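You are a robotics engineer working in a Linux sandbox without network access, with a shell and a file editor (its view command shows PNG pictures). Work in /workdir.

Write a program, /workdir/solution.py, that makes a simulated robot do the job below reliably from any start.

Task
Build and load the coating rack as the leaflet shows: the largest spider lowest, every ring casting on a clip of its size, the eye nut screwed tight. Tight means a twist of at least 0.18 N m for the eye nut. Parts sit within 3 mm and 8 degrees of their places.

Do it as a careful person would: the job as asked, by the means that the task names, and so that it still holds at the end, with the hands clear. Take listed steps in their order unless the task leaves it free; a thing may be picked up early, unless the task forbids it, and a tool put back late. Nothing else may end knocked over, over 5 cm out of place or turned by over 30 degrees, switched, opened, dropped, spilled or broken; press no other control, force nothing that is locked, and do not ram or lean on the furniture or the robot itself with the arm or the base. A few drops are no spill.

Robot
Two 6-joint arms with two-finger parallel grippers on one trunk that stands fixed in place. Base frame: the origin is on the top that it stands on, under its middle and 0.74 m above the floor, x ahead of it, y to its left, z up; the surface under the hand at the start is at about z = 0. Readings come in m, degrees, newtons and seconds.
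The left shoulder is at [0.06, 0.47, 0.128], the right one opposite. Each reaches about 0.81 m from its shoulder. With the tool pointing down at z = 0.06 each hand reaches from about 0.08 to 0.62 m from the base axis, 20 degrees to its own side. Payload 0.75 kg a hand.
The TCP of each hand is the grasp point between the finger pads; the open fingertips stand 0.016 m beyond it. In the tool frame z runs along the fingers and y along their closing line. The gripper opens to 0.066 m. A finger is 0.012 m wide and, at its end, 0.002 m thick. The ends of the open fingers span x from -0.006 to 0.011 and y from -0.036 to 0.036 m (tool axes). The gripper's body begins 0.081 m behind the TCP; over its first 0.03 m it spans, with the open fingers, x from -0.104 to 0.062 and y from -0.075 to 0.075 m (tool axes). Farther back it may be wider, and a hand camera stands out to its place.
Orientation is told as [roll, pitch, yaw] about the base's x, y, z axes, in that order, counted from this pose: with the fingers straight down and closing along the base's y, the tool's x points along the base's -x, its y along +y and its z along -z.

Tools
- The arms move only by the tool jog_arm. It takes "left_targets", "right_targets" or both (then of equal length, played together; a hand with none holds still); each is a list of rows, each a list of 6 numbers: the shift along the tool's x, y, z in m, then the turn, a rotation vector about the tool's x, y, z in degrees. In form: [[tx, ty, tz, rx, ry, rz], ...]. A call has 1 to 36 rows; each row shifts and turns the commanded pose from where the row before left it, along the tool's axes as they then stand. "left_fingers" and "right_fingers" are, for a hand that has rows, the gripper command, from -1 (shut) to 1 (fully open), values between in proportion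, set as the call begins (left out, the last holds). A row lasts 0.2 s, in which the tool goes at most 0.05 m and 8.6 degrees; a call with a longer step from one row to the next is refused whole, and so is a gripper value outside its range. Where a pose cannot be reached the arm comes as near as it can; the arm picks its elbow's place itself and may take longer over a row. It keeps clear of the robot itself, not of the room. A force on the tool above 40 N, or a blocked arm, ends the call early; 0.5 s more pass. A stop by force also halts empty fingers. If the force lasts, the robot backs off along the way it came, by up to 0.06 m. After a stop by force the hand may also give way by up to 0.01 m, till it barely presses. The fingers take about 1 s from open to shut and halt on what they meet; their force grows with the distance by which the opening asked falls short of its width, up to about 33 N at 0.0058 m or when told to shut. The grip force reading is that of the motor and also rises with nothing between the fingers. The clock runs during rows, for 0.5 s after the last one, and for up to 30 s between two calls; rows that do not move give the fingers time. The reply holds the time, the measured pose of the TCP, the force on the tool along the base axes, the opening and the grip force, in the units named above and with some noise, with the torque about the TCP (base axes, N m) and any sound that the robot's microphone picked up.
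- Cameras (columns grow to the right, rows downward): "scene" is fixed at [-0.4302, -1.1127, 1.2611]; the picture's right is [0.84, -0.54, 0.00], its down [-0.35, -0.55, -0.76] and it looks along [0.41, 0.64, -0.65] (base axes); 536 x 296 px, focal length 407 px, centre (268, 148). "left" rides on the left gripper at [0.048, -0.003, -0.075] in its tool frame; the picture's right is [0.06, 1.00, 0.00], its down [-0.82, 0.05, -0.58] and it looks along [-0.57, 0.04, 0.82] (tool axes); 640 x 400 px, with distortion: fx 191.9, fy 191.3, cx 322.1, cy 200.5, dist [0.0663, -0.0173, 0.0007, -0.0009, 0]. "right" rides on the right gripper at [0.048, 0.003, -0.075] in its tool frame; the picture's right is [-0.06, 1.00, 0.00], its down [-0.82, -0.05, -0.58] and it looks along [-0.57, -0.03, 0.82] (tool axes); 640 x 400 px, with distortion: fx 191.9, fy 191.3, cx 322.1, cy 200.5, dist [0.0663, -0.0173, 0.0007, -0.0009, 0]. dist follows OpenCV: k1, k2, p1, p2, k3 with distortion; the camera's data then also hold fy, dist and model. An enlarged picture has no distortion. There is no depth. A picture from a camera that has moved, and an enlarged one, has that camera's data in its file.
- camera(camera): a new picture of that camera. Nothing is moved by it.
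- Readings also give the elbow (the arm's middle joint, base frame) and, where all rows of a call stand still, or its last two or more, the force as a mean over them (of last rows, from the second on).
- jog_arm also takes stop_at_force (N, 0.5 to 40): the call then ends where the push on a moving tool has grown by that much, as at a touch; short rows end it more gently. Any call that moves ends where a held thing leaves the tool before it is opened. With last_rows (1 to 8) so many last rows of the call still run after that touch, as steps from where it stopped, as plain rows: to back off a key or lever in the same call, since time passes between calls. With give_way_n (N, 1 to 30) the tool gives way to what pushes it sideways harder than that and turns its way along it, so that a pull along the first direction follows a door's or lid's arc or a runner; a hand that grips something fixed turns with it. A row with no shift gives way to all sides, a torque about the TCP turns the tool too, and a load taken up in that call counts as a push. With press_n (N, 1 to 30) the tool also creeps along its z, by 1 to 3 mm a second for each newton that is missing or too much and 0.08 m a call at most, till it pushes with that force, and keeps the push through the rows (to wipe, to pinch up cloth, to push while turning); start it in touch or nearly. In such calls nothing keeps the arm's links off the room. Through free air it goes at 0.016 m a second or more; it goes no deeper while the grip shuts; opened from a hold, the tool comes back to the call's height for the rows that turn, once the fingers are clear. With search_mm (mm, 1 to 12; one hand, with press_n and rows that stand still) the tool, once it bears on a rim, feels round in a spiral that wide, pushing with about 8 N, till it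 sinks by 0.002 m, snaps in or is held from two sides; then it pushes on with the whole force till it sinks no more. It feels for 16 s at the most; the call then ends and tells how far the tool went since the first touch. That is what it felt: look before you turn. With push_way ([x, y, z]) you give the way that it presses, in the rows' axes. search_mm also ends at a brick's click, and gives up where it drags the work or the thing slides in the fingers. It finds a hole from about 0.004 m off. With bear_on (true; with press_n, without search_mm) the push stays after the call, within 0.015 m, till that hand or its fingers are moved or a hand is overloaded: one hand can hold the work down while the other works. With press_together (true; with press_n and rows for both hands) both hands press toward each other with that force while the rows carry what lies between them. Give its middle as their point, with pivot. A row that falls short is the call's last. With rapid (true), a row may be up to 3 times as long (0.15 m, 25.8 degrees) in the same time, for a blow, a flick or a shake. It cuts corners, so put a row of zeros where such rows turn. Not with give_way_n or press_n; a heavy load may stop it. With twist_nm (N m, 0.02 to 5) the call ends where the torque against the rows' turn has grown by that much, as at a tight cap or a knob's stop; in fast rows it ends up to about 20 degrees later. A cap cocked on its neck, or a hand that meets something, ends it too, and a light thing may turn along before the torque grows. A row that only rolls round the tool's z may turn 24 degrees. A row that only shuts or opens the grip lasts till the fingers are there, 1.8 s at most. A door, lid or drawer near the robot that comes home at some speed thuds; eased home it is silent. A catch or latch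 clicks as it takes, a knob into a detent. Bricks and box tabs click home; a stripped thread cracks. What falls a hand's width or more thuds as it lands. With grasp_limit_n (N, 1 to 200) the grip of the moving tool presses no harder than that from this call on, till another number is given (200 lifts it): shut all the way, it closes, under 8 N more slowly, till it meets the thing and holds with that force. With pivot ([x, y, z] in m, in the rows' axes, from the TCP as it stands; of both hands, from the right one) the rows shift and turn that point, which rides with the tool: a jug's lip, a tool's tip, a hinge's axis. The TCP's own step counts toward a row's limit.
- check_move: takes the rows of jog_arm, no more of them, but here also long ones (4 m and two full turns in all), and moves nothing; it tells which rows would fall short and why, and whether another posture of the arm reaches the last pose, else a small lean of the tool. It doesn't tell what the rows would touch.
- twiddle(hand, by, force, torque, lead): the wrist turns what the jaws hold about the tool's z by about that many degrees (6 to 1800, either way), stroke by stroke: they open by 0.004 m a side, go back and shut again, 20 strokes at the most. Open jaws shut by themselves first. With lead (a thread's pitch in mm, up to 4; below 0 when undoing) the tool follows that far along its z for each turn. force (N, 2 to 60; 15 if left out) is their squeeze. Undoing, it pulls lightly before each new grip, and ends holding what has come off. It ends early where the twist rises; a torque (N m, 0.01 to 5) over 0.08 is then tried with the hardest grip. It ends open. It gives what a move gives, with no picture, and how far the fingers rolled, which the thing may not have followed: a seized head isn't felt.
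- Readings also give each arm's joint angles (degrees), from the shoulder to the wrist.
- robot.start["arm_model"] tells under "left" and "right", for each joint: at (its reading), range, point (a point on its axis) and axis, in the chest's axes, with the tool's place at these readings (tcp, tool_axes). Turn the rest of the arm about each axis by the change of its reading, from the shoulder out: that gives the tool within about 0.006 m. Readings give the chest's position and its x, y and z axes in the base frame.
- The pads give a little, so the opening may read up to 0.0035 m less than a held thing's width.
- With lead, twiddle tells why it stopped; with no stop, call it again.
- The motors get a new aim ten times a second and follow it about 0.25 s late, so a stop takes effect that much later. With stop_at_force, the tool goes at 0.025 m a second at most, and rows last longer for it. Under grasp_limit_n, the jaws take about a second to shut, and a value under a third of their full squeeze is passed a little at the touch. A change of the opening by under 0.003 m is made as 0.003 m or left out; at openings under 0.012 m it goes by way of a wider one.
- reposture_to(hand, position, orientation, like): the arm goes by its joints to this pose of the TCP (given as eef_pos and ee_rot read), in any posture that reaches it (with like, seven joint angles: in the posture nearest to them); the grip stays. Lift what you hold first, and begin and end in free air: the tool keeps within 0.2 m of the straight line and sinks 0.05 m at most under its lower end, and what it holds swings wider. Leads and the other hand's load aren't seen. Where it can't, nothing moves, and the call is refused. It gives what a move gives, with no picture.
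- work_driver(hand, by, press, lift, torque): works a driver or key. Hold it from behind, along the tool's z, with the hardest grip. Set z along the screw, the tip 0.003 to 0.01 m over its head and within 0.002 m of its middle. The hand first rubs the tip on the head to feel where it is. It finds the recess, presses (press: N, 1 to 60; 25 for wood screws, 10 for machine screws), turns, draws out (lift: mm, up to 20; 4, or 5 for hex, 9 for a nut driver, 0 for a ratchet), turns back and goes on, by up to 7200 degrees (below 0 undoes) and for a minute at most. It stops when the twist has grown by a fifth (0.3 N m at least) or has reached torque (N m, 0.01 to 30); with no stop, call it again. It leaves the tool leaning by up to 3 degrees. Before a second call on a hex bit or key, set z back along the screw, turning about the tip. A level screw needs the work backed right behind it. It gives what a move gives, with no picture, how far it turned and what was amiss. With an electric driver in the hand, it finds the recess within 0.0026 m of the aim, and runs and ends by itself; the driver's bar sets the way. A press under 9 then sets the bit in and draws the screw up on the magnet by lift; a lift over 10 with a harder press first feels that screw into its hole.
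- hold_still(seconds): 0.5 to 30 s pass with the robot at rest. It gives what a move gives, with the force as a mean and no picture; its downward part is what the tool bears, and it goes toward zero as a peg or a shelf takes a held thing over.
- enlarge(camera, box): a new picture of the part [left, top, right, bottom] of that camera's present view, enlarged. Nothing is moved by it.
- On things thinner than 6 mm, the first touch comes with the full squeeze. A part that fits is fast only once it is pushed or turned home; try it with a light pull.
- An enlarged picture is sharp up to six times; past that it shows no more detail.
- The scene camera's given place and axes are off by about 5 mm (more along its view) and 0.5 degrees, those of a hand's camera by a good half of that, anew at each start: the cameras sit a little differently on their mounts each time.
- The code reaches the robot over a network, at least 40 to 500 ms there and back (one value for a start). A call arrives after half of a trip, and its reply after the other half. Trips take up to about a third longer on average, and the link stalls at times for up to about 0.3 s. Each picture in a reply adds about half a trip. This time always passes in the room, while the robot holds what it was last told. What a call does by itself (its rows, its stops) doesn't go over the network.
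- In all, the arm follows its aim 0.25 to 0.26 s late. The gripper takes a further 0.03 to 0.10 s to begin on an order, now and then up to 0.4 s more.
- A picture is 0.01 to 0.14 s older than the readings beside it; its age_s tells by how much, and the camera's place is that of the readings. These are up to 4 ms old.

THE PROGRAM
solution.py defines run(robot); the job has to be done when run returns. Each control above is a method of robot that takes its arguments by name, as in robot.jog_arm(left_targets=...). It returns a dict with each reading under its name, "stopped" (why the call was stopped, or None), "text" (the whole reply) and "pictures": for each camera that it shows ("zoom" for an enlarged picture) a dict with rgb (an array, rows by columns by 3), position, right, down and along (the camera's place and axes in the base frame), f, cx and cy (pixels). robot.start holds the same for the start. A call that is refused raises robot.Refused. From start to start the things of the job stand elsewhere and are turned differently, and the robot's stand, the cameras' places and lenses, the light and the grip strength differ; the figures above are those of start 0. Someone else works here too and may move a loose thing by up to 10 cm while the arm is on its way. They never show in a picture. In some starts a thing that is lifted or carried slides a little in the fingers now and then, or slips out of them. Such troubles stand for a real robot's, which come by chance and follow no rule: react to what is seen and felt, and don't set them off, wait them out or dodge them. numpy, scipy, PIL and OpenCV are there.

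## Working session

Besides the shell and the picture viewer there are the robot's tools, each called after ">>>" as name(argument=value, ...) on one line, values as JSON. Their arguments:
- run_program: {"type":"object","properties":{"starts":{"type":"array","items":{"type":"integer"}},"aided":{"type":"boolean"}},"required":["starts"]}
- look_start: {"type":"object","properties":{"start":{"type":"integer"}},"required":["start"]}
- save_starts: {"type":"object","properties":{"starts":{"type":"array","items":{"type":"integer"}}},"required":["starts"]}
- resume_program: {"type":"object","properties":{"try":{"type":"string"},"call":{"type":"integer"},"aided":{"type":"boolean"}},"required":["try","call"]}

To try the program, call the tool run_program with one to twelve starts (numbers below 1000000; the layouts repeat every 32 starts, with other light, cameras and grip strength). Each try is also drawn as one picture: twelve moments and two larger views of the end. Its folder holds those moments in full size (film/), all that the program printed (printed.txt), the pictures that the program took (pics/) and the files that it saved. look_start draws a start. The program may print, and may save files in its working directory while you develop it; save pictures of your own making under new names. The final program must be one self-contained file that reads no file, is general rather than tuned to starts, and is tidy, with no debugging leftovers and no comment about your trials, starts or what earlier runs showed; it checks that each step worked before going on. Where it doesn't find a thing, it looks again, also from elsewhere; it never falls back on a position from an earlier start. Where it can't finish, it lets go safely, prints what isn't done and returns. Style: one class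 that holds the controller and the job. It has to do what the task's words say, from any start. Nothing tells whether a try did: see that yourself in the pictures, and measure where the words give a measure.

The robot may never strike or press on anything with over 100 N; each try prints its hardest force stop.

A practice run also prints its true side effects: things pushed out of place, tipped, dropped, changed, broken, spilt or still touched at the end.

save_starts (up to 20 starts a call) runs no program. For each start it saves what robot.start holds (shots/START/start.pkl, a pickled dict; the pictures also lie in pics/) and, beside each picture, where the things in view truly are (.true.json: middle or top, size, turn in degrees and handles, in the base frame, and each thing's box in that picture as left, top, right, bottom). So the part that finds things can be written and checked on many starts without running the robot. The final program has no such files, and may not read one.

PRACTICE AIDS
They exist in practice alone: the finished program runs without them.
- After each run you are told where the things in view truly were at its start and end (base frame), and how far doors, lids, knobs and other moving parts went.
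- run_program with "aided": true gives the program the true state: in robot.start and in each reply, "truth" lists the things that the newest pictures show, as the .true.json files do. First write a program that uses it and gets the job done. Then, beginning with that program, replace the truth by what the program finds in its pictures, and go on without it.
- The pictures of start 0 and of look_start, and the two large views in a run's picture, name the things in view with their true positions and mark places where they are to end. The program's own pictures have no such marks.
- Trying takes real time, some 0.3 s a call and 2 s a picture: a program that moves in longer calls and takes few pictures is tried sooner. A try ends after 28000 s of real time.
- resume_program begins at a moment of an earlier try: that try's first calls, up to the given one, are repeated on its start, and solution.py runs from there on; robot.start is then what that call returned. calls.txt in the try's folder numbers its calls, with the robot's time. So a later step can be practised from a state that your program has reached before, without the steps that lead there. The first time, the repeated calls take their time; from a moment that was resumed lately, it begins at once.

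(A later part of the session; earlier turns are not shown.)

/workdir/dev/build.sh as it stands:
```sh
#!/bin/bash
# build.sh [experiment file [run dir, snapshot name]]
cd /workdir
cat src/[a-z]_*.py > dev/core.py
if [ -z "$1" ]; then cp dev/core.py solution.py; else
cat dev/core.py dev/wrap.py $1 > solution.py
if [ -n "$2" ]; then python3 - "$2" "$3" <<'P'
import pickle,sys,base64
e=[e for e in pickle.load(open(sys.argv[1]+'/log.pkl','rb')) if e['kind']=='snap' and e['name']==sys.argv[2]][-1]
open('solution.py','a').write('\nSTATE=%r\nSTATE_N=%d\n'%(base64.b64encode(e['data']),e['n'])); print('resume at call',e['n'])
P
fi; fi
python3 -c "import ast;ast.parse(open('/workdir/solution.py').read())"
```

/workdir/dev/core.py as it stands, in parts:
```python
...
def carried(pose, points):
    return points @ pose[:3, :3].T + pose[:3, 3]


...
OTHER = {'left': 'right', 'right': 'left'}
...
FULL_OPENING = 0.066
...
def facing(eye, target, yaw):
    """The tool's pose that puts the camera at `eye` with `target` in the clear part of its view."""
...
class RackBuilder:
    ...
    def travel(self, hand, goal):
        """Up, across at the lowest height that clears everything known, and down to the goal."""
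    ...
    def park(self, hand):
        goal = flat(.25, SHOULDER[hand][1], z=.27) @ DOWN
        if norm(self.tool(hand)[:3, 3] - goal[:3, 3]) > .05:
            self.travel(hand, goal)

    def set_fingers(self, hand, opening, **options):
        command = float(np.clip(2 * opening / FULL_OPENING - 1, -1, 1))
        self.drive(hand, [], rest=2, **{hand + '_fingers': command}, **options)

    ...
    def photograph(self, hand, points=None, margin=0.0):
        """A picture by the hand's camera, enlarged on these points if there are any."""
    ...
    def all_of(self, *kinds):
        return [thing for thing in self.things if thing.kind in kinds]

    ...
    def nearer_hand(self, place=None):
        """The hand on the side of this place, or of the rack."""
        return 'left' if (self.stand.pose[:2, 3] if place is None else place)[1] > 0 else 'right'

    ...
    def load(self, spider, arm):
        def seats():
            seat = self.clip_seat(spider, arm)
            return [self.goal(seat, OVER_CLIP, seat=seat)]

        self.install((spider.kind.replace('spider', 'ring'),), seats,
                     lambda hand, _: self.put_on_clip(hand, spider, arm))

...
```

View /workdir/view/a.png

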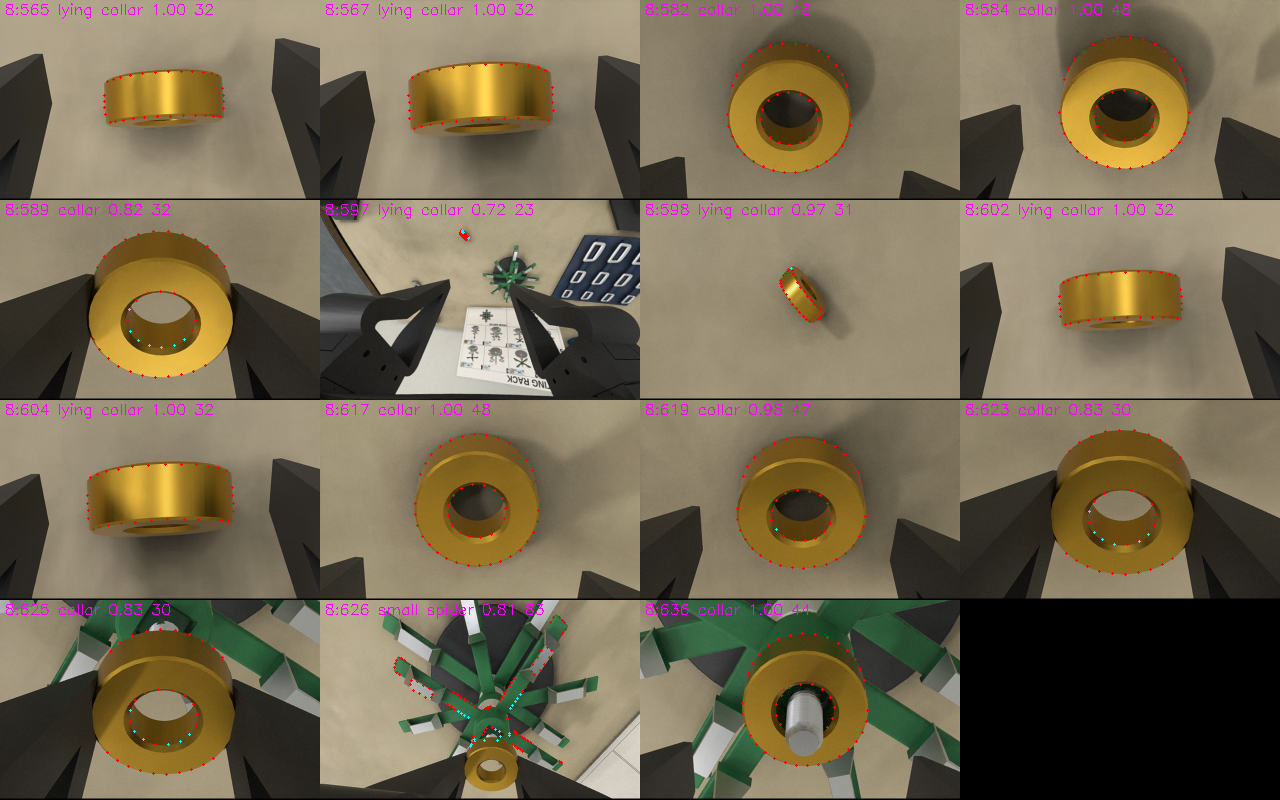

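>>> run_program(starts=[57,58,59,60,61,62,63,64,65,66,67,68], aided=true)

```text
start 57: the program ran to its end; ended at 1588 s after 769 calls; force stops 0; side effects: none; picture: runs/050_start57/film.png
truly, at the start (base frame, m): spacer middle [0.465, -0.27, 0.008], turned -88.0 degrees; large spider middle [0.283, -0.199, 0.01], turned -47.0 degrees; large ring casting middle [0.289, 0.448, 0.023], turned -32.0 degrees; large ring casting middle [0.254, 0.392, 0.023], turned -32.0 degrees; large ring casting middle [0.22, 0.336, 0.023], turned -32.0 degrees; large ring casting middle [0.185, 0.28, 0.023], turned -32.0 degrees; spacer middle [0.555, -0.204, 0.008], turned -156.0 degrees; medium spider middle [0.27, -0.345, 0.01], turned -45.0 degrees; medium ring casting middle [0.355, 0.407, 0.023], turned -32.0 degrees; medium ring casting middle [0.321, 0.351, 0.023], turned -32.0 degrees; medium ring casting middle [0.286, 0.294, 0.023], turned -32.0 degrees; medium ring casting middle [0.251, 0.238, 0.023], turned -32.0 degrees; spacer middle [0.44, -0.394, 0.008], turned 27.0 degrees; small spider middle [0.387, -0.134, 0.01], turned -33.0 degrees; small ring casting middle [0.413, 0.371, 0.023], turned -32.0 degrees; small ring casting middle [0.378, 0.315, 0.023], turned -32.0 degrees
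truly, at the end (base frame, m): spacer middle [0.307, 0.063, 0.062], turned -25.0 degrees; large spider middle [0.307, 0.063, 0.044], turned 178.0 degrees; large ring casting middle [0.307, -0.013, 0.039], turned -91.0 degrees; large ring casting middle [0.382, 0.062, 0.039], turned -2.0 degrees; large ring casting middle [0.308, 0.137, 0.039], turned 88.0 degrees; large ring casting middle [0.232, 0.063, 0.039], turned 177.0 degrees; spacer middle [0.308, 0.063, 0.098], turned -110.0 degrees; medium spider middle [0.307, 0.063, 0.08], turned 132.0 degrees; medium ring casting middle [0.264, 0.107, 0.075], turned 132.0 degrees; medium ring casting middle [0.262, 0.019, 0.075], turned -138.0 degrees; medium ring casting middle [0.349, 0.017, 0.075], turned -48.0 degrees; medium ring casting middle [0.352, 0.106, 0.075], turned 42.0 degrees; spacer middle [0.308, 0.063, 0.026], turned -30.0 degrees; small spider middle [0.307, 0.063, 0.116], turned 86.0 degrees; small ring casting middle [0.305, 0.013, 0.111], turned -95.0 degrees; small ring casting middle [0.31, 0.113, 0.111], turned 86.0 degrees
S LS LR LR LR LR S MS Trying again: the medium spider is not where it was.
 [278 put away]
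MS MR  [327 grip [ 4.9 -1.1  0.8 -0.8  0.4  0.1]]
MR MR MR S SS SR SR SR SR C N ||||||19 18 19 28 25 27 30 10 base 0.04
The rack is built and loaded, its eye nut tight.
cpu 52 calls 769

start 58: the program ran to its end; ended at 1361 s after 777 calls; force stops 0; side effects: none; picture: runs/050_start58/film.png
truly, at the start (base frame, m): spacer middle [0.518, -0.281, 0.008], turned -17.0 degrees; large spider middle [0.285, -0.175, 0.01], turned -45.0 degrees; large ring casting middle [0.3, 0.44, 0.023], turned -24.0 degrees; large ring casting middle [0.273, 0.38, 0.023], turned -24.0 degrees; large ring casting middle [0.245, 0.32, 0.023], turned -24.0 degrees; large ring casting middle [0.218, 0.26, 0.023], turned -24.0 degrees; spacer middle [0.412, -0.357, 0.008], turned -97.0 degrees; medium spider middle [0.27, -0.345, 0.01], turned -45.0 degrees; medium ring casting middle [0.371, 0.408, 0.023], turned -24.0 degrees; medium ring casting middle [0.344, 0.348, 0.023], turned -24.0 degrees; medium ring casting middle [0.316, 0.288, 0.023], turned -24.0 degrees; medium ring casting middle [0.289, 0.227, 0.023], turned -24.0 degrees; spacer middle [0.424, -0.472, 0.008], turned -80.0 degrees; small spider middle [0.445, -0.155, 0.01], turned -45.0 degrees; small ring casting middle [0.433, 0.379, 0.023], turned -24.0 degrees; small ring casting middle [0.405, 0.319, 0.023], turned -24.0 degrees
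truly, at the end (base frame, m): spacer middle [0.306, 0.067, 0.098], turned 38.0 degrees; large spider middle [0.306, 0.067, 0.044], turned -92.0 degrees; large ring casting middle [0.381, 0.066, 0.039], turned -2.0 degrees; large ring casting middle [0.307, 0.141, 0.039], turned 88.0 degrees; large ring casting middle [0.231, 0.068, 0.039], turned 178.0 degrees; large ring casting middle [0.306, -0.008, 0.039], turned -92.0 degrees; spacer middle [0.305, 0.067, 0.062], turned 165.0 degrees; medium spider middle [0.306, 0.067, 0.08], turned 132.0 degrees; medium ring casting middle [0.26, 0.025, 0.075], turned -139.0 degrees; medium ring casting middle [0.348, 0.022, 0.075], turned -49.0 degrees; medium ring casting middle [0.351, 0.11, 0.075], turned 42.0 degrees; medium ring casting middle [0.263, 0.113, 0.075], turned 132.0 degrees; spacer middle [0.306, 0.067, 0.026], turned 170.0 degrees; small spider middle [0.306, 0.067, 0.116], turned -4.0 degrees; small ring casting middle [0.356, 0.065, 0.111], turned -5.0 degrees; small ring casting middle [0.256, 0.069, 0.111], turned 176.0 degrees
102 aside:small ring S LS LR LR LR LR S MS MR MR MR MR S SS SR SR SR SR C N ||||||15 18 22 29 28 29 30 1 base 0.04
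The rack is built and loaded, its eye nut tight.
cpu 50 calls 777

start 59: the program ran to its end; ended at 1790 s after 924 calls; force stops 0; side effects: none; picture: runs/050_start59/film.png
truly, at the start (base frame, m): spacer middle [0.49, -0.573, 0.008], turned 170.0 degrees; large spider middle [0.285, -0.375, 0.01], turned -45.0 degrees; large ring casting middle [0.188, 0.293, 0.023], turned -8.0 degrees; large ring casting middle [0.179, 0.228, 0.023], turned -8.0 degrees; large ring casting middle [0.169, 0.162, 0.023], turned -8.0 degrees; large ring casting middle [0.16, 0.097, 0.023], turned -8.0 degrees; spacer middle [0.395, -0.533, 0.008], turned -90.0 degrees; medium spider middle [0.244, -0.586, 0.01], turned -49.0 degrees; medium ring casting middle [0.265, 0.282, 0.023], turned -8.0 degrees; medium ring casting middle [0.256, 0.216, 0.023], turned -8.0 degrees; medium ring casting middle [0.246, 0.151, 0.023], turned -8.0 degrees; medium ring casting middle [0.237, 0.086, 0.023], turned -8.0 degrees; spacer middle [0.629, -0.462, 0.008], turned 56.0 degrees; small spider middle [0.445, -0.355, 0.01], turned -45.0 degrees; small ring casting middle [0.332, 0.272, 0.023], turned -8.0 degrees; small ring casting middle [0.323, 0.206, 0.023], turned -8.0 degrees
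truly, at the end (base frame, m): spacer middle [0.309, -0.14, 0.026], turned 27.0 degrees; large spider middle [0.31, -0.14, 0.044], turned 88.0 degrees; large ring casting middle [0.31, -0.066, 0.039], turned 88.0 degrees; large ring casting middle [0.386, -0.14, 0.039], turned -2.0 degrees; large ring casting middle [0.309, -0.216, 0.039], turned -92.0 degrees; large ring casting middle [0.234, -0.14, 0.039], turned 179.0 degrees; spacer middle [0.31, -0.14, 0.062], turned 117.0 degrees; medium spider middle [0.31, -0.14, 0.08], turned 132.0 degrees; medium ring casting middle [0.353, -0.185, 0.075], turned -47.0 degrees; medium ring casting middle [0.354, -0.098, 0.075], turned 42.0 degrees; medium ring casting middle [0.266, -0.096, 0.075], turned 132.0 degrees; medium ring casting middle [0.265, -0.184, 0.075], turned -138.0 degrees; spacer middle [0.31, -0.141, 0.098], turned 84.0 degrees; small spider middle [0.31, -0.14, 0.116], turned 177.0 degrees; small ring casting middle [0.308, -0.191, 0.111], turned -93.0 degrees; small ring casting middle [0.359, -0.142, 0.111], turned -3.0 degrees
S LS LR LR LR> LR LR> LR S MS MR MR> MR MR> MR MR S SS SR SR> SR SR> SR  [670 find rack]
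SR C LN> N ||||||18 21 23 25 26 30 31 24 base 0.04
The rack is built and loaded, its eye nut tight.
cpu 109 calls 924

start 60: the program ran to its end; ended at 1777 s after 846 calls; force stops 0; side effects: none; picture: runs/050_start60/film.png
truly, at the start (base frame, m): spacer middle [0.428, -0.379, 0.008], turned -71.0 degrees; large spider middle [0.277, -0.279, 0.01], turned -49.0 degrees; large ring casting middle [0.159, 0.294, 0.023], turned 9.0 degrees; large ring casting middle [0.17, 0.228, 0.023], turned 9.0 degrees; large ring casting middle [0.181, 0.163, 0.023], turned 9.0 degrees; large ring casting middle [0.191, 0.098, 0.023], turned 9.0 degrees; spacer middle [0.429, -0.492, 0.008], turned 174.0 degrees; medium spider middle [0.27, -0.445, 0.01], turned -45.0 degrees; medium ring casting middle [0.236, 0.306, 0.023], turned 9.0 degrees; medium ring casting middle [0.247, 0.241, 0.023], turned 9.0 degrees; medium ring casting middle [0.258, 0.176, 0.023], turned 9.0 degrees; medium ring casting middle [0.268, 0.111, 0.023], turned 9.0 degrees; spacer middle [0.489, -0.534, 0.008], turned -172.0 degrees; small spider middle [0.445, -0.255, 0.01], turned -45.0 degrees; small ring casting middle [0.303, 0.317, 0.023], turned 9.0 degrees; small ring casting middle [0.314, 0.252, 0.023], turned 9.0 degrees
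truly, at the end (base frame, m): spacer middle [0.307, -0.047, 0.062], turned -110.0 degrees; large spider middle [0.307, -0.047, 0.044], turned 86.0 degrees; large ring casting middle [0.31, 0.027, 0.039], turned 85.0 degrees; large ring casting middle [0.381, -0.051, 0.039], turned -4.0 degrees; large ring casting middle [0.303, -0.122, 0.039], turned -94.0 degrees; large ring casting middle [0.231, -0.043, 0.039], turned 176.0 degrees; spacer middle [0.306, -0.048, 0.098], turned 76.0 degrees; medium spider middle [0.307, -0.047, 0.08], turned 131.0 degrees; medium ring casting middle [0.348, -0.093, 0.075], turned -50.0 degrees; medium ring casting middle [0.265, 0.0, 0.075], turned 130.0 degrees; medium ring casting middle [0.261, -0.088, 0.075], turned -139.0 degrees; medium ring casting middle [0.354, -0.006, 0.075], turned 41.0 degrees; spacer middle [0.307, -0.047, 0.026], turned -115.0 degrees; small spider middle [0.307, -0.047, 0.116], turned 173.0 degrees; small ring casting middle [0.257, -0.043, 0.111], turned 174.0 degrees; small ring casting middle [0.356, -0.052, 0.111], turned -6.0 degrees
S LS LR LR> LR LR> LR LR S MS MR MR> MR MR> MR  [432 find rack]
MR S SS Trying again: the small spider is not where it was.
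 [500 put away]
SS SR SR SR SR C LN> N ||||||21 16 27 23 23 32 32 12 base 0.04
The rack is built and loaded, its eye nut tight.
cpu 103 calls 846

start 61: the program ran to its end; ended at 1764 s after 818 calls; force stops 0; side effects: none; picture: runs/050_start61/film.png
truly, at the start (base frame, m): spacer middle [0.574, -0.283, 0.008], turned -112.0 degrees; large spider middle [0.285, -0.175, 0.01], turned -45.0 degrees; large ring casting middle [0.258, 0.486, 0.023], turned 9.0 degrees; large ring casting middle [0.268, 0.421, 0.023], turned 9.0 degrees; large ring casting middle [0.279, 0.356, 0.023], turned 9.0 degrees; large ring casting middle [0.289, 0.291, 0.023], turned 9.0 degrees; spacer middle [0.494, -0.331, 0.008], turned -81.0 degrees; medium spider middle [0.249, -0.374, 0.01], turned -67.0 degrees; medium ring casting middle [0.335, 0.499, 0.023], turned 9.0 degrees; medium ring casting middle [0.346, 0.433, 0.023], turned 9.0 degrees; medium ring casting middle [0.356, 0.368, 0.023], turned 9.0 degrees; medium ring casting middle [0.366, 0.303, 0.023], turned 9.0 degrees; spacer middle [0.419, -0.448, 0.008], turned -6.0 degrees; small spider middle [0.445, -0.155, 0.01], turned -45.0 degrees; small ring casting middle [0.402, 0.509, 0.023], turned 9.0 degrees; small ring casting middle [0.413, 0.444, 0.023], turned 9.0 degrees
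truly, at the end (base frame, m): spacer middle [0.31, 0.061, 0.062], turned -150.0 degrees; large spider middle [0.309, 0.06, 0.044], turned -92.0 degrees; large ring casting middle [0.384, 0.06, 0.039], turned -2.0 degrees; large ring casting middle [0.31, 0.135, 0.039], turned 87.0 degrees; large ring casting middle [0.234, 0.061, 0.039], turned 178.0 degrees; large ring casting middle [0.308, -0.014, 0.039], turned -92.0 degrees; spacer middle [0.309, 0.061, 0.098], turned 6.0 degrees; medium spider middle [0.309, 0.06, 0.08], turned 132.0 degrees; medium ring casting middle [0.352, 0.015, 0.075], turned -47.0 degrees; medium ring casting middle [0.354, 0.102, 0.075], turned 41.0 degrees; medium ring casting middle [0.267, 0.106, 0.075], turned 132.0 degrees; medium ring casting middle [0.264, 0.018, 0.075], turned -138.0 degrees; spacer middle [0.309, 0.06, 0.026], turned -63.0 degrees; small spider middle [0.309, 0.061, 0.116], turned -4.0 degrees; small ring casting middle [0.312, 0.11, 0.111], turned 86.0 degrees; small ring casting middle [0.259, 0.062, 0.111], turned 176.0 degrees
S LS LR LR LR LR S MS   # 292 jog_arm STOPPED stopped in row 7 (right hand): the held thing left the tool; the commanded pose is now the measured one []
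Trying again: the medium spider is not in the fingers.
 [292 put away]
MS MR MR MR MR S SS SR SR SR SR C LN> N ||||||22 22 26 27 27 30 31 23 base 0.04
The rack is built and loaded, its eye nut tight.
cpu 57 calls 818

start 62: the program ran to its end; ended at 1607 s after 853 calls; force stops 0; side effects: none; picture: runs/050_start62/film.png
truly, at the start (base frame, m): spacer middle [0.417, -0.193, 0.008], turned -86.0 degrees; large spider middle [0.285, -0.075, 0.01], turned -45.0 degrees; large ring casting middle [0.213, 0.571, 0.023], turned 14.0 degrees; large ring casting middle [0.228, 0.507, 0.023], turned 14.0 degrees; large ring casting middle [0.244, 0.442, 0.023], turned 14.0 degrees; large ring casting middle [0.26, 0.378, 0.023], turned 14.0 degrees; spacer middle [0.429, -0.357, 0.008], turned 12.0 degrees; medium spider middle [0.208, -0.274, 0.01], turned -64.0 degrees; medium ring casting middle [0.288, 0.589, 0.023], turned 14.0 degrees; medium ring casting middle [0.304, 0.525, 0.023], turned 14.0 degrees; medium ring casting middle [0.32, 0.461, 0.023], turned 14.0 degrees; medium ring casting middle [0.335, 0.397, 0.023], turned 14.0 degrees; spacer middle [0.372, -0.358, 0.008], turned -164.0 degrees; small spider middle [0.445, -0.055, 0.01], turned -45.0 degrees; small ring casting middle [0.354, 0.605, 0.023], turned 14.0 degrees; small ring casting middle [0.37, 0.541, 0.023], turned 14.0 degrees
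truly, at the end (base frame, m): spacer middle [0.309, 0.161, 0.098], turned 149.0 degrees; large spider middle [0.31, 0.16, 0.044], turned 0.0 degrees; large ring casting middle [0.384, 0.162, 0.039], turned -1.0 degrees; large ring casting middle [0.308, 0.236, 0.039], turned 89.0 degrees; large ring casting middle [0.234, 0.159, 0.039], turned 179.0 degrees; large ring casting middle [0.311, 0.086, 0.039], turned -91.0 degrees; spacer middle [0.309, 0.16, 0.062], turned 92.0 degrees; medium spider middle [0.31, 0.16, 0.08], turned -137.0 degrees; medium ring casting middle [0.354, 0.116, 0.075], turned -47.0 degrees; medium ring casting middle [0.354, 0.204, 0.075], turned 43.0 degrees; medium ring casting middle [0.266, 0.117, 0.075], turned -137.0 degrees; medium ring casting middle [0.266, 0.205, 0.075], turned 134.0 degrees; spacer middle [0.31, 0.161, 0.026], turned 157.0 degrees; small spider middle [0.31, 0.16, 0.116], turned -93.0 degrees; small ring casting middle [0.308, 0.11, 0.111], turned -93.0 degrees; small ring casting middle [0.359, 0.158, 0.111], turned -3.0 degrees
S> S LS LR LR LR LR S> Trying again: the spacer is not where it was.
 [263 put away]
S> S MS>  [327 grip [-1.2  0.8  5.6 -0.2  0.3  0. ]]
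MS MR MR MR MR S> S SS SR SR SR SR C> C N> N |||||||23 17 23 26 28 27 35 26 base 0.03
The rack is built and loaded, its eye nut tight.
cpu 120 calls 853

start 63: the program ran to its end; ended at 1682 s after 852 calls; force stops 0; side effects: none; picture: runs/050_start63/film.png
truly, at the start (base frame, m): spacer middle [0.467, -0.047, 0.008], turned -80.0 degrees; large spider middle [0.285, -0.075, 0.01], turned -45.0 degrees; large ring casting middle [0.266, 0.533, 0.023], turned 6.0 degrees; large ring casting middle [0.273, 0.468, 0.023], turned 6.0 degrees; large ring casting middle [0.28, 0.402, 0.023], turned 6.0 degrees; large ring casting middle [0.287, 0.336, 0.023], turned 6.0 degrees; spacer middle [0.39, -0.247, 0.008], turned -93.0 degrees; medium spider middle [0.196, -0.276, 0.01], turned -55.0 degrees; medium ring casting middle [0.343, 0.541, 0.023], turned 6.0 degrees; medium ring casting middle [0.35, 0.476, 0.023], turned 6.0 degrees; medium ring casting middle [0.358, 0.41, 0.023], turned 6.0 degrees; medium ring casting middle [0.365, 0.345, 0.023], turned 6.0 degrees; spacer middle [0.405, -0.293, 0.008], turned -156.0 degrees; small spider middle [0.587, -0.072, 0.01], turned -67.0 degrees; small ring casting middle [0.411, 0.549, 0.023], turned 6.0 degrees; small ring casting middle [0.418, 0.483, 0.023], turned 6.0 degrees
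truly, at the end (base frame, m): spacer middle [0.31, 0.16, 0.026], turned -163.0 degrees; large spider middle [0.31, 0.16, 0.044], turned -1.0 degrees; large ring casting middle [0.386, 0.161, 0.039], turned -1.0 degrees; large ring casting middle [0.31, 0.235, 0.039], turned 89.0 degrees; large ring casting middle [0.235, 0.16, 0.039], turned 180.0 degrees; large ring casting middle [0.311, 0.085, 0.039], turned -91.0 degrees; spacer middle [0.31, 0.16, 0.062], turned 92.0 degrees; medium spider middle [0.31, 0.16, 0.08], turned -47.0 degrees; medium ring casting middle [0.355, 0.204, 0.075], turned 43.0 degrees; medium ring casting middle [0.266, 0.116, 0.075], turned -137.0 degrees; medium ring casting middle [0.354, 0.116, 0.075], turned -47.0 degrees; medium ring casting middle [0.267, 0.205, 0.075], turned 132.0 degrees; spacer middle [0.309, 0.161, 0.098], turned -156.0 degrees; small spider middle [0.31, 0.16, 0.116], turned 87.0 degrees; small ring casting middle [0.259, 0.161, 0.111], turned 176.0 degrees; small ring casting middle [0.309, 0.11, 0.111], turned -92.0 degrees
S LS LR LR LR LR S> S MS> MS MR MR MR MR S> S SS> SS SR SR SR SR C> C N> N |||||||15 22 21 22 23 28 30 18 base 0.04
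The rack is built and loaded, its eye nut tight.
cpu 105 calls 852

start 64: the program ran to its end; ended at 1770 s after 887 calls; force stops 0; side effects: none; picture: runs/050_start64/film.png
truly, at the start (base frame, m): spacer middle [0.45, -0.172, 0.008], turned -62.0 degrees; large spider middle [0.22, -0.088, 0.01], turned -36.0 degrees; large ring casting middle [0.206, 0.498, 0.023], turned 5.0 degrees; large ring casting middle [0.212, 0.432, 0.023], turned 5.0 degrees; large ring casting middle [0.218, 0.366, 0.023], turned 5.0 degrees; large ring casting middle [0.224, 0.3, 0.023], turned 5.0 degrees; spacer middle [0.423, -0.246, 0.008], turned 51.0 degrees; medium spider middle [0.198, -0.274, 0.01], turned -69.0 degrees; medium ring casting middle [0.283, 0.504, 0.023], turned 5.0 degrees; medium ring casting middle [0.289, 0.439, 0.023], turned 5.0 degrees; medium ring casting middle [0.295, 0.373, 0.023], turned 5.0 degrees; medium ring casting middle [0.301, 0.307, 0.023], turned 5.0 degrees; spacer middle [0.435, -0.303, 0.008], turned -62.0 degrees; small spider middle [0.405, -0.039, 0.01], turned -24.0 degrees; small ring casting middle [0.351, 0.51, 0.023], turned 5.0 degrees; small ring casting middle [0.357, 0.445, 0.023], turned 5.0 degrees
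truly, at the end (base frame, m): spacer middle [0.309, 0.16, 0.098], turned -4.0 degrees; large spider middle [0.309, 0.161, 0.044], turned 88.0 degrees; large ring casting middle [0.234, 0.161, 0.039], turned 177.0 degrees; large ring casting middle [0.308, 0.086, 0.039], turned -92.0 degrees; large ring casting middle [0.384, 0.16, 0.039], turned -2.0 degrees; large ring casting middle [0.31, 0.236, 0.039], turned 88.0 degrees; spacer middle [0.309, 0.16, 0.062], turned 64.0 degrees; medium spider middle [0.309, 0.16, 0.08], turned -137.0 degrees; medium ring casting middle [0.353, 0.115, 0.075], turned -47.0 degrees; medium ring casting middle [0.265, 0.116, 0.075], turned -138.0 degrees; medium ring casting middle [0.267, 0.204, 0.075], turned 132.0 degrees; medium ring casting middle [0.354, 0.204, 0.075], turned 43.0 degrees; spacer middle [0.309, 0.16, 0.026], turned -70.0 degrees; small spider middle [0.309, 0.16, 0.116], turned -5.0 degrees; small ring casting middle [0.312, 0.21, 0.111], turned 85.0 degrees; small ring casting middle [0.306, 0.11, 0.111], turned -95.0 degrees
99 aside:medium ring S> S LS LR LR  [239 find rack]
LR  [268 find rack]
LR S> S MS> MS MR MR MR MR S> S SS SR SR SR SR C> C LN> LN> N |||||||18 22 21 26 26 30 30 12 base 0.04
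The rack is built and loaded, its eye nut tight.
cpu 150 calls 887

start 65: the program ran to its end; ended at 1625 s after 770 calls; force stops 0; side effects: none; picture: runs/050_start65/film.png
truly, at the start (base frame, m): spacer middle [0.601, -0.206, 0.008], turned -52.0 degrees; large spider middle [0.285, -0.175, 0.01], turned -45.0 degrees; large ring casting middle [0.21, 0.464, 0.023], turned 5.0 degrees; large ring casting middle [0.215, 0.398, 0.023], turned 5.0 degrees; large ring casting middle [0.221, 0.332, 0.023], turned 5.0 degrees; large ring casting middle [0.227, 0.266, 0.023], turned 5.0 degrees; spacer middle [0.426, -0.416, 0.008], turned 50.0 degrees; medium spider middle [0.267, -0.35, 0.01], turned -48.0 degrees; medium ring casting middle [0.287, 0.47, 0.023], turned 5.0 degrees; medium ring casting middle [0.293, 0.405, 0.023], turned 5.0 degrees; medium ring casting middle [0.299, 0.339, 0.023], turned 5.0 degrees; medium ring casting middle [0.305, 0.273, 0.023], turned 5.0 degrees; spacer middle [0.49, -0.434, 0.008], turned 146.0 degrees; small spider middle [0.445, -0.155, 0.01], turned -45.0 degrees; small ring casting middle [0.355, 0.476, 0.023], turned 5.0 degrees; small ring casting middle [0.361, 0.41, 0.023], turned 5.0 degrees
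truly, at the end (base frame, m): spacer middle [0.306, 0.059, 0.098], turned -23.0 degrees; large spider middle [0.306, 0.059, 0.044], turned 175.0 degrees; large ring casting middle [0.381, 0.055, 0.039], turned -5.0 degrees; large ring casting middle [0.311, 0.134, 0.039], turned 85.0 degrees; large ring casting middle [0.231, 0.064, 0.039], turned 175.0 degrees; large ring casting middle [0.302, -0.016, 0.039], turned -95.0 degrees; spacer middle [0.305, 0.06, 0.026], turned -35.0 degrees; medium spider middle [0.306, 0.06, 0.08], turned 131.0 degrees; medium ring casting middle [0.352, 0.101, 0.075], turned 40.0 degrees; medium ring casting middle [0.265, 0.105, 0.075], turned 130.0 degrees; medium ring casting middle [0.348, 0.013, 0.075], turned -48.0 degrees; medium ring casting middle [0.26, 0.018, 0.075], turned -139.0 degrees; spacer middle [0.306, 0.06, 0.062], turned 78.0 degrees; small spider middle [0.306, 0.06, 0.116], turned -7.0 degrees; small ring casting middle [0.311, 0.11, 0.111], turned 83.0 degrees; small ring casting middle [0.256, 0.064, 0.111], turned 173.0 degrees
S LS LR LR LR LR S MS MR MR MR MR S SS SR SR SR SR C N ||||||21 21 19 31 25 29 31 28 base 0.04
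The rack is built and loaded, its eye nut tight.
cpu 41 calls 770

start 66: the program ran to its end; ended at 1820 s after 948 calls; force stops 0; side effects: none; picture: runs/050_start66/film.png
truly, at the start (base frame, m): spacer middle [0.437, -0.401, 0.008], turned -100.0 degrees; large spider middle [0.285, -0.275, 0.01], turned -45.0 degrees; large ring casting middle [0.116, 0.269, 0.023], turned 31.0 degrees; large ring casting middle [0.15, 0.213, 0.023], turned 31.0 degrees; large ring casting middle [0.184, 0.156, 0.023], turned 31.0 degrees; large ring casting middle [0.218, 0.099, 0.023], turned 31.0 degrees; spacer middle [0.465, -0.447, 0.008], turned -64.0 degrees; medium spider middle [0.26, -0.487, 0.01], turned -59.0 degrees; medium ring casting middle [0.183, 0.309, 0.023], turned 31.0 degrees; medium ring casting middle [0.217, 0.253, 0.023], turned 31.0 degrees; medium ring casting middle [0.251, 0.196, 0.023], turned 31.0 degrees; medium ring casting middle [0.285, 0.139, 0.023], turned 31.0 degrees; spacer middle [0.427, -0.547, 0.008], turned -128.0 degrees; small spider middle [0.444, -0.255, 0.01], turned -45.0 degrees; small ring casting middle [0.241, 0.344, 0.023], turned 31.0 degrees; small ring casting middle [0.275, 0.287, 0.023], turned 31.0 degrees
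truly, at the end (base frame, m): spacer middle [0.309, -0.041, 0.062], turned -168.0 degrees; large spider middle [0.309, -0.041, 0.044], turned 90.0 degrees; large ring casting middle [0.384, -0.04, 0.039], turned -1.0 degrees; large ring casting middle [0.31, -0.116, 0.039], turned -91.0 degrees; large ring casting middle [0.233, -0.042, 0.039], turned 179.0 degrees; large ring casting middle [0.307, 0.034, 0.039], turned 89.0 degrees; spacer middle [0.309, -0.042, 0.098], turned -52.0 degrees; medium spider middle [0.309, -0.041, 0.08], turned 133.0 degrees; medium ring casting middle [0.265, 0.003, 0.075], turned 132.0 degrees; medium ring casting middle [0.354, 0.002, 0.075], turned 42.0 degrees; medium ring casting middle [0.352, -0.085, 0.075], turned -48.0 degrees; medium ring casting middle [0.265, -0.084, 0.075], turned -138.0 degrees; spacer middle [0.309, -0.041, 0.026], turned -64.0 degrees; small spider middle [0.309, -0.041, 0.116], turned -4.0 degrees; small ring casting middle [0.359, -0.043, 0.111], turned -3.0 degrees; small ring casting middle [0.306, -0.091, 0.111], turned -94.0 degrees
S LS LR LR LR> LR LR> LR Trying again: the large ring is not where it was.
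 [263 put away]
LR>e LR S MS MR> MR MR> MR MR MR S   # 521 jog_arm STOPPED stopped in row 11 (right hand): the held thing left the tool; the commanded pose is now the measured one []
Trying again: the right arm was stopped on its way.
 [521 put away]
S SS SR SR SR SR C  [683 find rack]
LN> Trying again: the fingers do not get down round the lying nut.
 [707 put away]
LN> Trying again: the fingers do not get down round the lying nut.
 [715 put away]
LN> LN> N ||||||17 16 15 15 19 22 22 19 base 0.04
|24 31 30 28 base 0.04
The rack is built and loaded, its eye nut tight.
cpu 151 calls 948

start 67: the program ran to its end; ended at 1498 s after 772 calls; force stops 0; side effects: none; picture: runs/050_start67/film.png
truly, at the start (base frame, m): spacer middle [0.473, -0.285, 0.008], turned -92.0 degrees; large spider middle [0.285, -0.175, 0.01], turned -45.0 degrees; large ring casting middle [0.231, 0.406, 0.023], turned 11.0 degrees; large ring casting middle [0.244, 0.342, 0.023], turned 11.0 degrees; large ring casting middle [0.257, 0.277, 0.023], turned 11.0 degrees; large ring casting middle [0.27, 0.212, 0.023], turned 11.0 degrees; spacer middle [0.462, -0.329, 0.008], turned 169.0 degrees; medium spider middle [0.27, -0.345, 0.01], turned -45.0 degrees; medium ring casting middle [0.308, 0.421, 0.023], turned 11.0 degrees; medium ring casting middle [0.321, 0.357, 0.023], turned 11.0 degrees; medium ring casting middle [0.334, 0.292, 0.023], turned 11.0 degrees; medium ring casting middle [0.347, 0.227, 0.023], turned 11.0 degrees; spacer middle [0.445, -0.414, 0.008], turned 60.0 degrees; small spider middle [0.445, -0.155, 0.01], turned -45.0 degrees; small ring casting middle [0.375, 0.435, 0.023], turned 11.0 degrees; small ring casting middle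 [0.388, 0.37, 0.023], turned 11.0 degrees
truly, at the end (base frame, m): spacer middle [0.307, 0.062, 0.098], turned -154.0 degrees; large spider middle [0.307, 0.063, 0.044], turned 87.0 degrees; large ring casting middle [0.309, 0.138, 0.039], turned 87.0 degrees; large ring casting middle [0.232, 0.064, 0.039], turned 177.0 degrees; large ring casting middle [0.305, -0.012, 0.039], turned -93.0 degrees; large ring casting middle [0.382, 0.061, 0.039], turned -3.0 degrees; spacer middle [0.308, 0.062, 0.062], turned 112.0 degrees; medium spider middle [0.307, 0.062, 0.08], turned 131.0 degrees; medium ring casting middle [0.35, 0.017, 0.075], turned -48.0 degrees; medium ring casting middle [0.353, 0.104, 0.075], turned 41.0 degrees; medium ring casting middle [0.261, 0.02, 0.075], turned -138.0 degrees; medium ring casting middle [0.265, 0.108, 0.075], turned 131.0 degrees; spacer middle [0.307, 0.062, 0.026], turned -9.0 degrees; small spider middle [0.308, 0.062, 0.116], turned -4.0 degrees; small ring casting middle [0.258, 0.065, 0.111], turned 175.0 degrees; small ring casting middle [0.306, 0.012, 0.111], turned -94.0 degrees
S LS LR LR LR LR S MS MR MR MR MR S SS SR SR SR SR C LN> N ||||||20 22 24 24 24 31 34 8 base 0.03
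The rack is built and loaded, its eye nut tight.
cpu 66 calls 772

start 68: the program ran to its end; ended at 1725 s after 902 calls; force stops 0; side effects: none; picture: runs/050_start68/film.png
truly, at the start (base frame, m): spacer middle [0.437, -0.488, 0.008], turned -90.0 degrees; large spider middle [0.285, -0.375, 0.01], turned -45.0 degrees; large ring casting middle [0.132, 0.214, 0.023], turned 28.0 degrees; large ring casting middle [0.163, 0.156, 0.023], turned 28.0 degrees; large ring casting middle [0.193, 0.097, 0.023], turned 28.0 degrees; large ring casting middle [0.224, 0.039, 0.023], turned 28.0 degrees; spacer middle [0.439, -0.538, 0.008], turned -79.0 degrees; medium spider middle [0.27, -0.545, 0.01], turned -45.0 degrees; medium ring casting middle [0.201, 0.25, 0.023], turned 28.0 degrees; medium ring casting middle [0.232, 0.192, 0.023], turned 28.0 degrees; medium ring casting middle [0.263, 0.133, 0.023], turned 28.0 degrees; medium ring casting middle [0.293, 0.075, 0.023], turned 28.0 degrees; spacer middle [0.472, -0.61, 0.008], turned 11.0 degrees; small spider middle [0.475, -0.352, 0.01], turned -43.0 degrees; small ring casting middle [0.261, 0.282, 0.023], turned 28.0 degrees; small ring casting middle [0.292, 0.223, 0.023], turned 28.0 degrees
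truly, at the end (base frame, m): spacer middle [0.311, -0.138, 0.098], turned 146.0 degrees; large spider middle [0.311, -0.139, 0.044], turned 88.0 degrees; large ring casting middle [0.311, -0.064, 0.039], turned 88.0 degrees; large ring casting middle [0.31, -0.214, 0.039], turned -92.0 degrees; large ring casting middle [0.385, -0.14, 0.039], turned -2.0 degrees; large ring casting middle [0.235, -0.139, 0.039], turned 178.0 degrees; spacer middle [0.311, -0.139, 0.062], turned -179.0 degrees; medium spider middle [0.31, -0.139, 0.08], turned -47.0 degrees; medium ring casting middle [0.266, -0.095, 0.075], turned 132.0 degrees; medium ring casting middle [0.267, -0.182, 0.075], turned -138.0 degrees; medium ring casting middle [0.355, -0.095, 0.075], turned 42.0 degrees; medium ring casting middle [0.354, -0.182, 0.075], turned -47.0 degrees; spacer middle [0.311, -0.139, 0.026], turned -169.0 degrees; small spider middle [0.311, -0.139, 0.116], turned -3.0 degrees; small ring casting middle [0.31, -0.189, 0.111], turned -92.0 degrees; small ring casting middle [0.312, -0.089, 0.111], turned 87.0 degrees
S LS LR LR LR> LR LR> LR S MS Trying again: the medium spider is not where it was.
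 [319 put away]
MS MR MR> MR MR MR> MR S Trying again: the spacer has shifted in the fingers.
 [504 put away]
S SS SR SR SR> SR SR> SR C LN> N ||||||14 16 22 19 23 28 29 22 base 0.03
The rack is built and loaded, its eye nut tight.
cpu 118 calls 902
```

```bash
cd /workdir; ls view pics | head -40; cd dev; python3 - <<'P'
from off import *
L=load('050_start58'); f=[e for e in L if e['kind']=='fit' and e['what']=='leaflet']; print([e['n'] for e in f])
P
ls ../runs | head -12; ls ../runs/001*/pics | head -20
```

```text
pics:

view:
a.png
b.png
c.png
left.png
m0.png
m1.png
m2.png
right.png
[81]
002_start1
004_start11
005_start11
006_start1
006_start11
007_start11
008_start11
009_start11
010_start11
011_start11
012_start11
013_start11ls: cannot access '../runs/001*/pics': No such file or directory
```

```bash
cd /workdir/dev; cat > leaf.py <<'P'
def experiment(b):
    b.reply=b.robot.r.start
    h=b.nearer_hand(); lf=b.all_of('leaflet')[0]; b.park(OTHER[h])
    for k,y in enumerate((.1,-.1)):
        c=carried(lf.pose,np.array([.07,y,.12]))
        b.travel(h,facing(c+(-.2,0,.17),c,0)); b.set_fingers(h,FULL_OPENING)
        p=b.photograph(h,carried(lf.pose,np.array([[0,y-.11,0],[0,y+.11,0],[.14,y-.11,.24],[.14,y+.11,.24]])),.0)
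        cv2.imwrite('leaf%d.png'%k,p['rgb'][::-1,::-1,::-1])
P
cd /workdir; dev/build.sh dev/leaf.py runs/050_start58 found
```

```text
resume at call 102
```

>>> resume_program(try="050_start58", call=102, aided=true)

```text
start 58: the program ran to its end; ended at 217 s after 7 calls; force stops 0; side effects: none; picture: runs/051_start58/film.png
truly, at the start (base frame, m): spacer middle [0.518, -0.281, 0.008], turned -17.0 degrees; large spider middle [0.285, -0.175, 0.01], turned -45.0 degrees; large ring casting middle [0.3, 0.44, 0.023], turned -24.0 degrees; large ring casting middle [0.273, 0.38, 0.023], turned -24.0 degrees; large ring casting middle [0.245, 0.32, 0.023], turned -24.0 degrees; large ring casting middle [0.218, 0.26, 0.023], turned -24.0 degrees; spacer middle [0.412, -0.357, 0.008], turned -97.0 degrees; medium spider middle [0.27, -0.345, 0.01], turned -45.0 degrees; medium ring casting middle [0.371, 0.408, 0.023], turned -24.0 degrees; medium ring casting middle [0.344, 0.348, 0.023], turned -24.0 degrees; medium ring casting middle [0.316, 0.288, 0.023], turned -24.0 degrees; medium ring casting middle [0.289, 0.227, 0.023], turned -24.0 degrees; spacer middle [0.424, -0.472, 0.008], turned -80.0 degrees; small spider middle [0.445, -0.155, 0.01], turned -45.0 degrees; small ring casting middle [0.433, 0.379, 0.023], turned -24.0 degrees; small ring casting middle [0.405, 0.319, 0.023], turned -24.0 degrees
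truly, at the end (base frame, m): spacer middle [0.518, -0.281, 0.008], turned -17.0 degrees; large spider middle [0.285, -0.175, 0.01], turned -45.0 degrees; large ring casting middle [0.3, 0.44, 0.023], turned -24.0 degrees; large ring casting middle [0.273, 0.38, 0.023], turned -24.0 degrees; large ring casting middle [0.245, 0.32, 0.023], turned -24.0 degrees; large ring casting middle [0.218, 0.26, 0.023], turned -24.0 degrees; spacer middle [0.412, -0.357, 0.008], turned -97.0 degrees; medium spider middle [0.27, -0.345, 0.01], turned -45.0 degrees; medium ring casting middle [0.371, 0.408, 0.023], turned -24.0 degrees; medium ring casting middle [0.344, 0.348, 0.023], turned -24.0 degrees; medium ring casting middle [0.316, 0.288, 0.023], turned -24.0 degrees; medium ring casting middle [0.289, 0.227, 0.023], turned -24.0 degrees; spacer middle [0.424, -0.472, 0.008], turned -80.0 degrees; small spider middle [0.445, -0.155, 0.01], turned -45.0 degrees; small ring casting middle [0.433, 0.379, 0.023], turned -24.0 degrees; small ring casting middle [0.405, 0.319, 0.023], turned -24.0 degrees
cpu 0 calls 109
```

```bash
cd /workdir; python3 -c "
import cv2,numpy as np
a=[cv2.imread('runs/051_start58/leaf%d.png'%k) for k in (0,1)]
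cv2.imwrite('view/a.png',cv2.resize(np.hstack(a),None,fx=1.4,fy=1.4,interpolation=cv2.INTER_CUBIC))"; dev/build.sh
```

```text
(no output)
```

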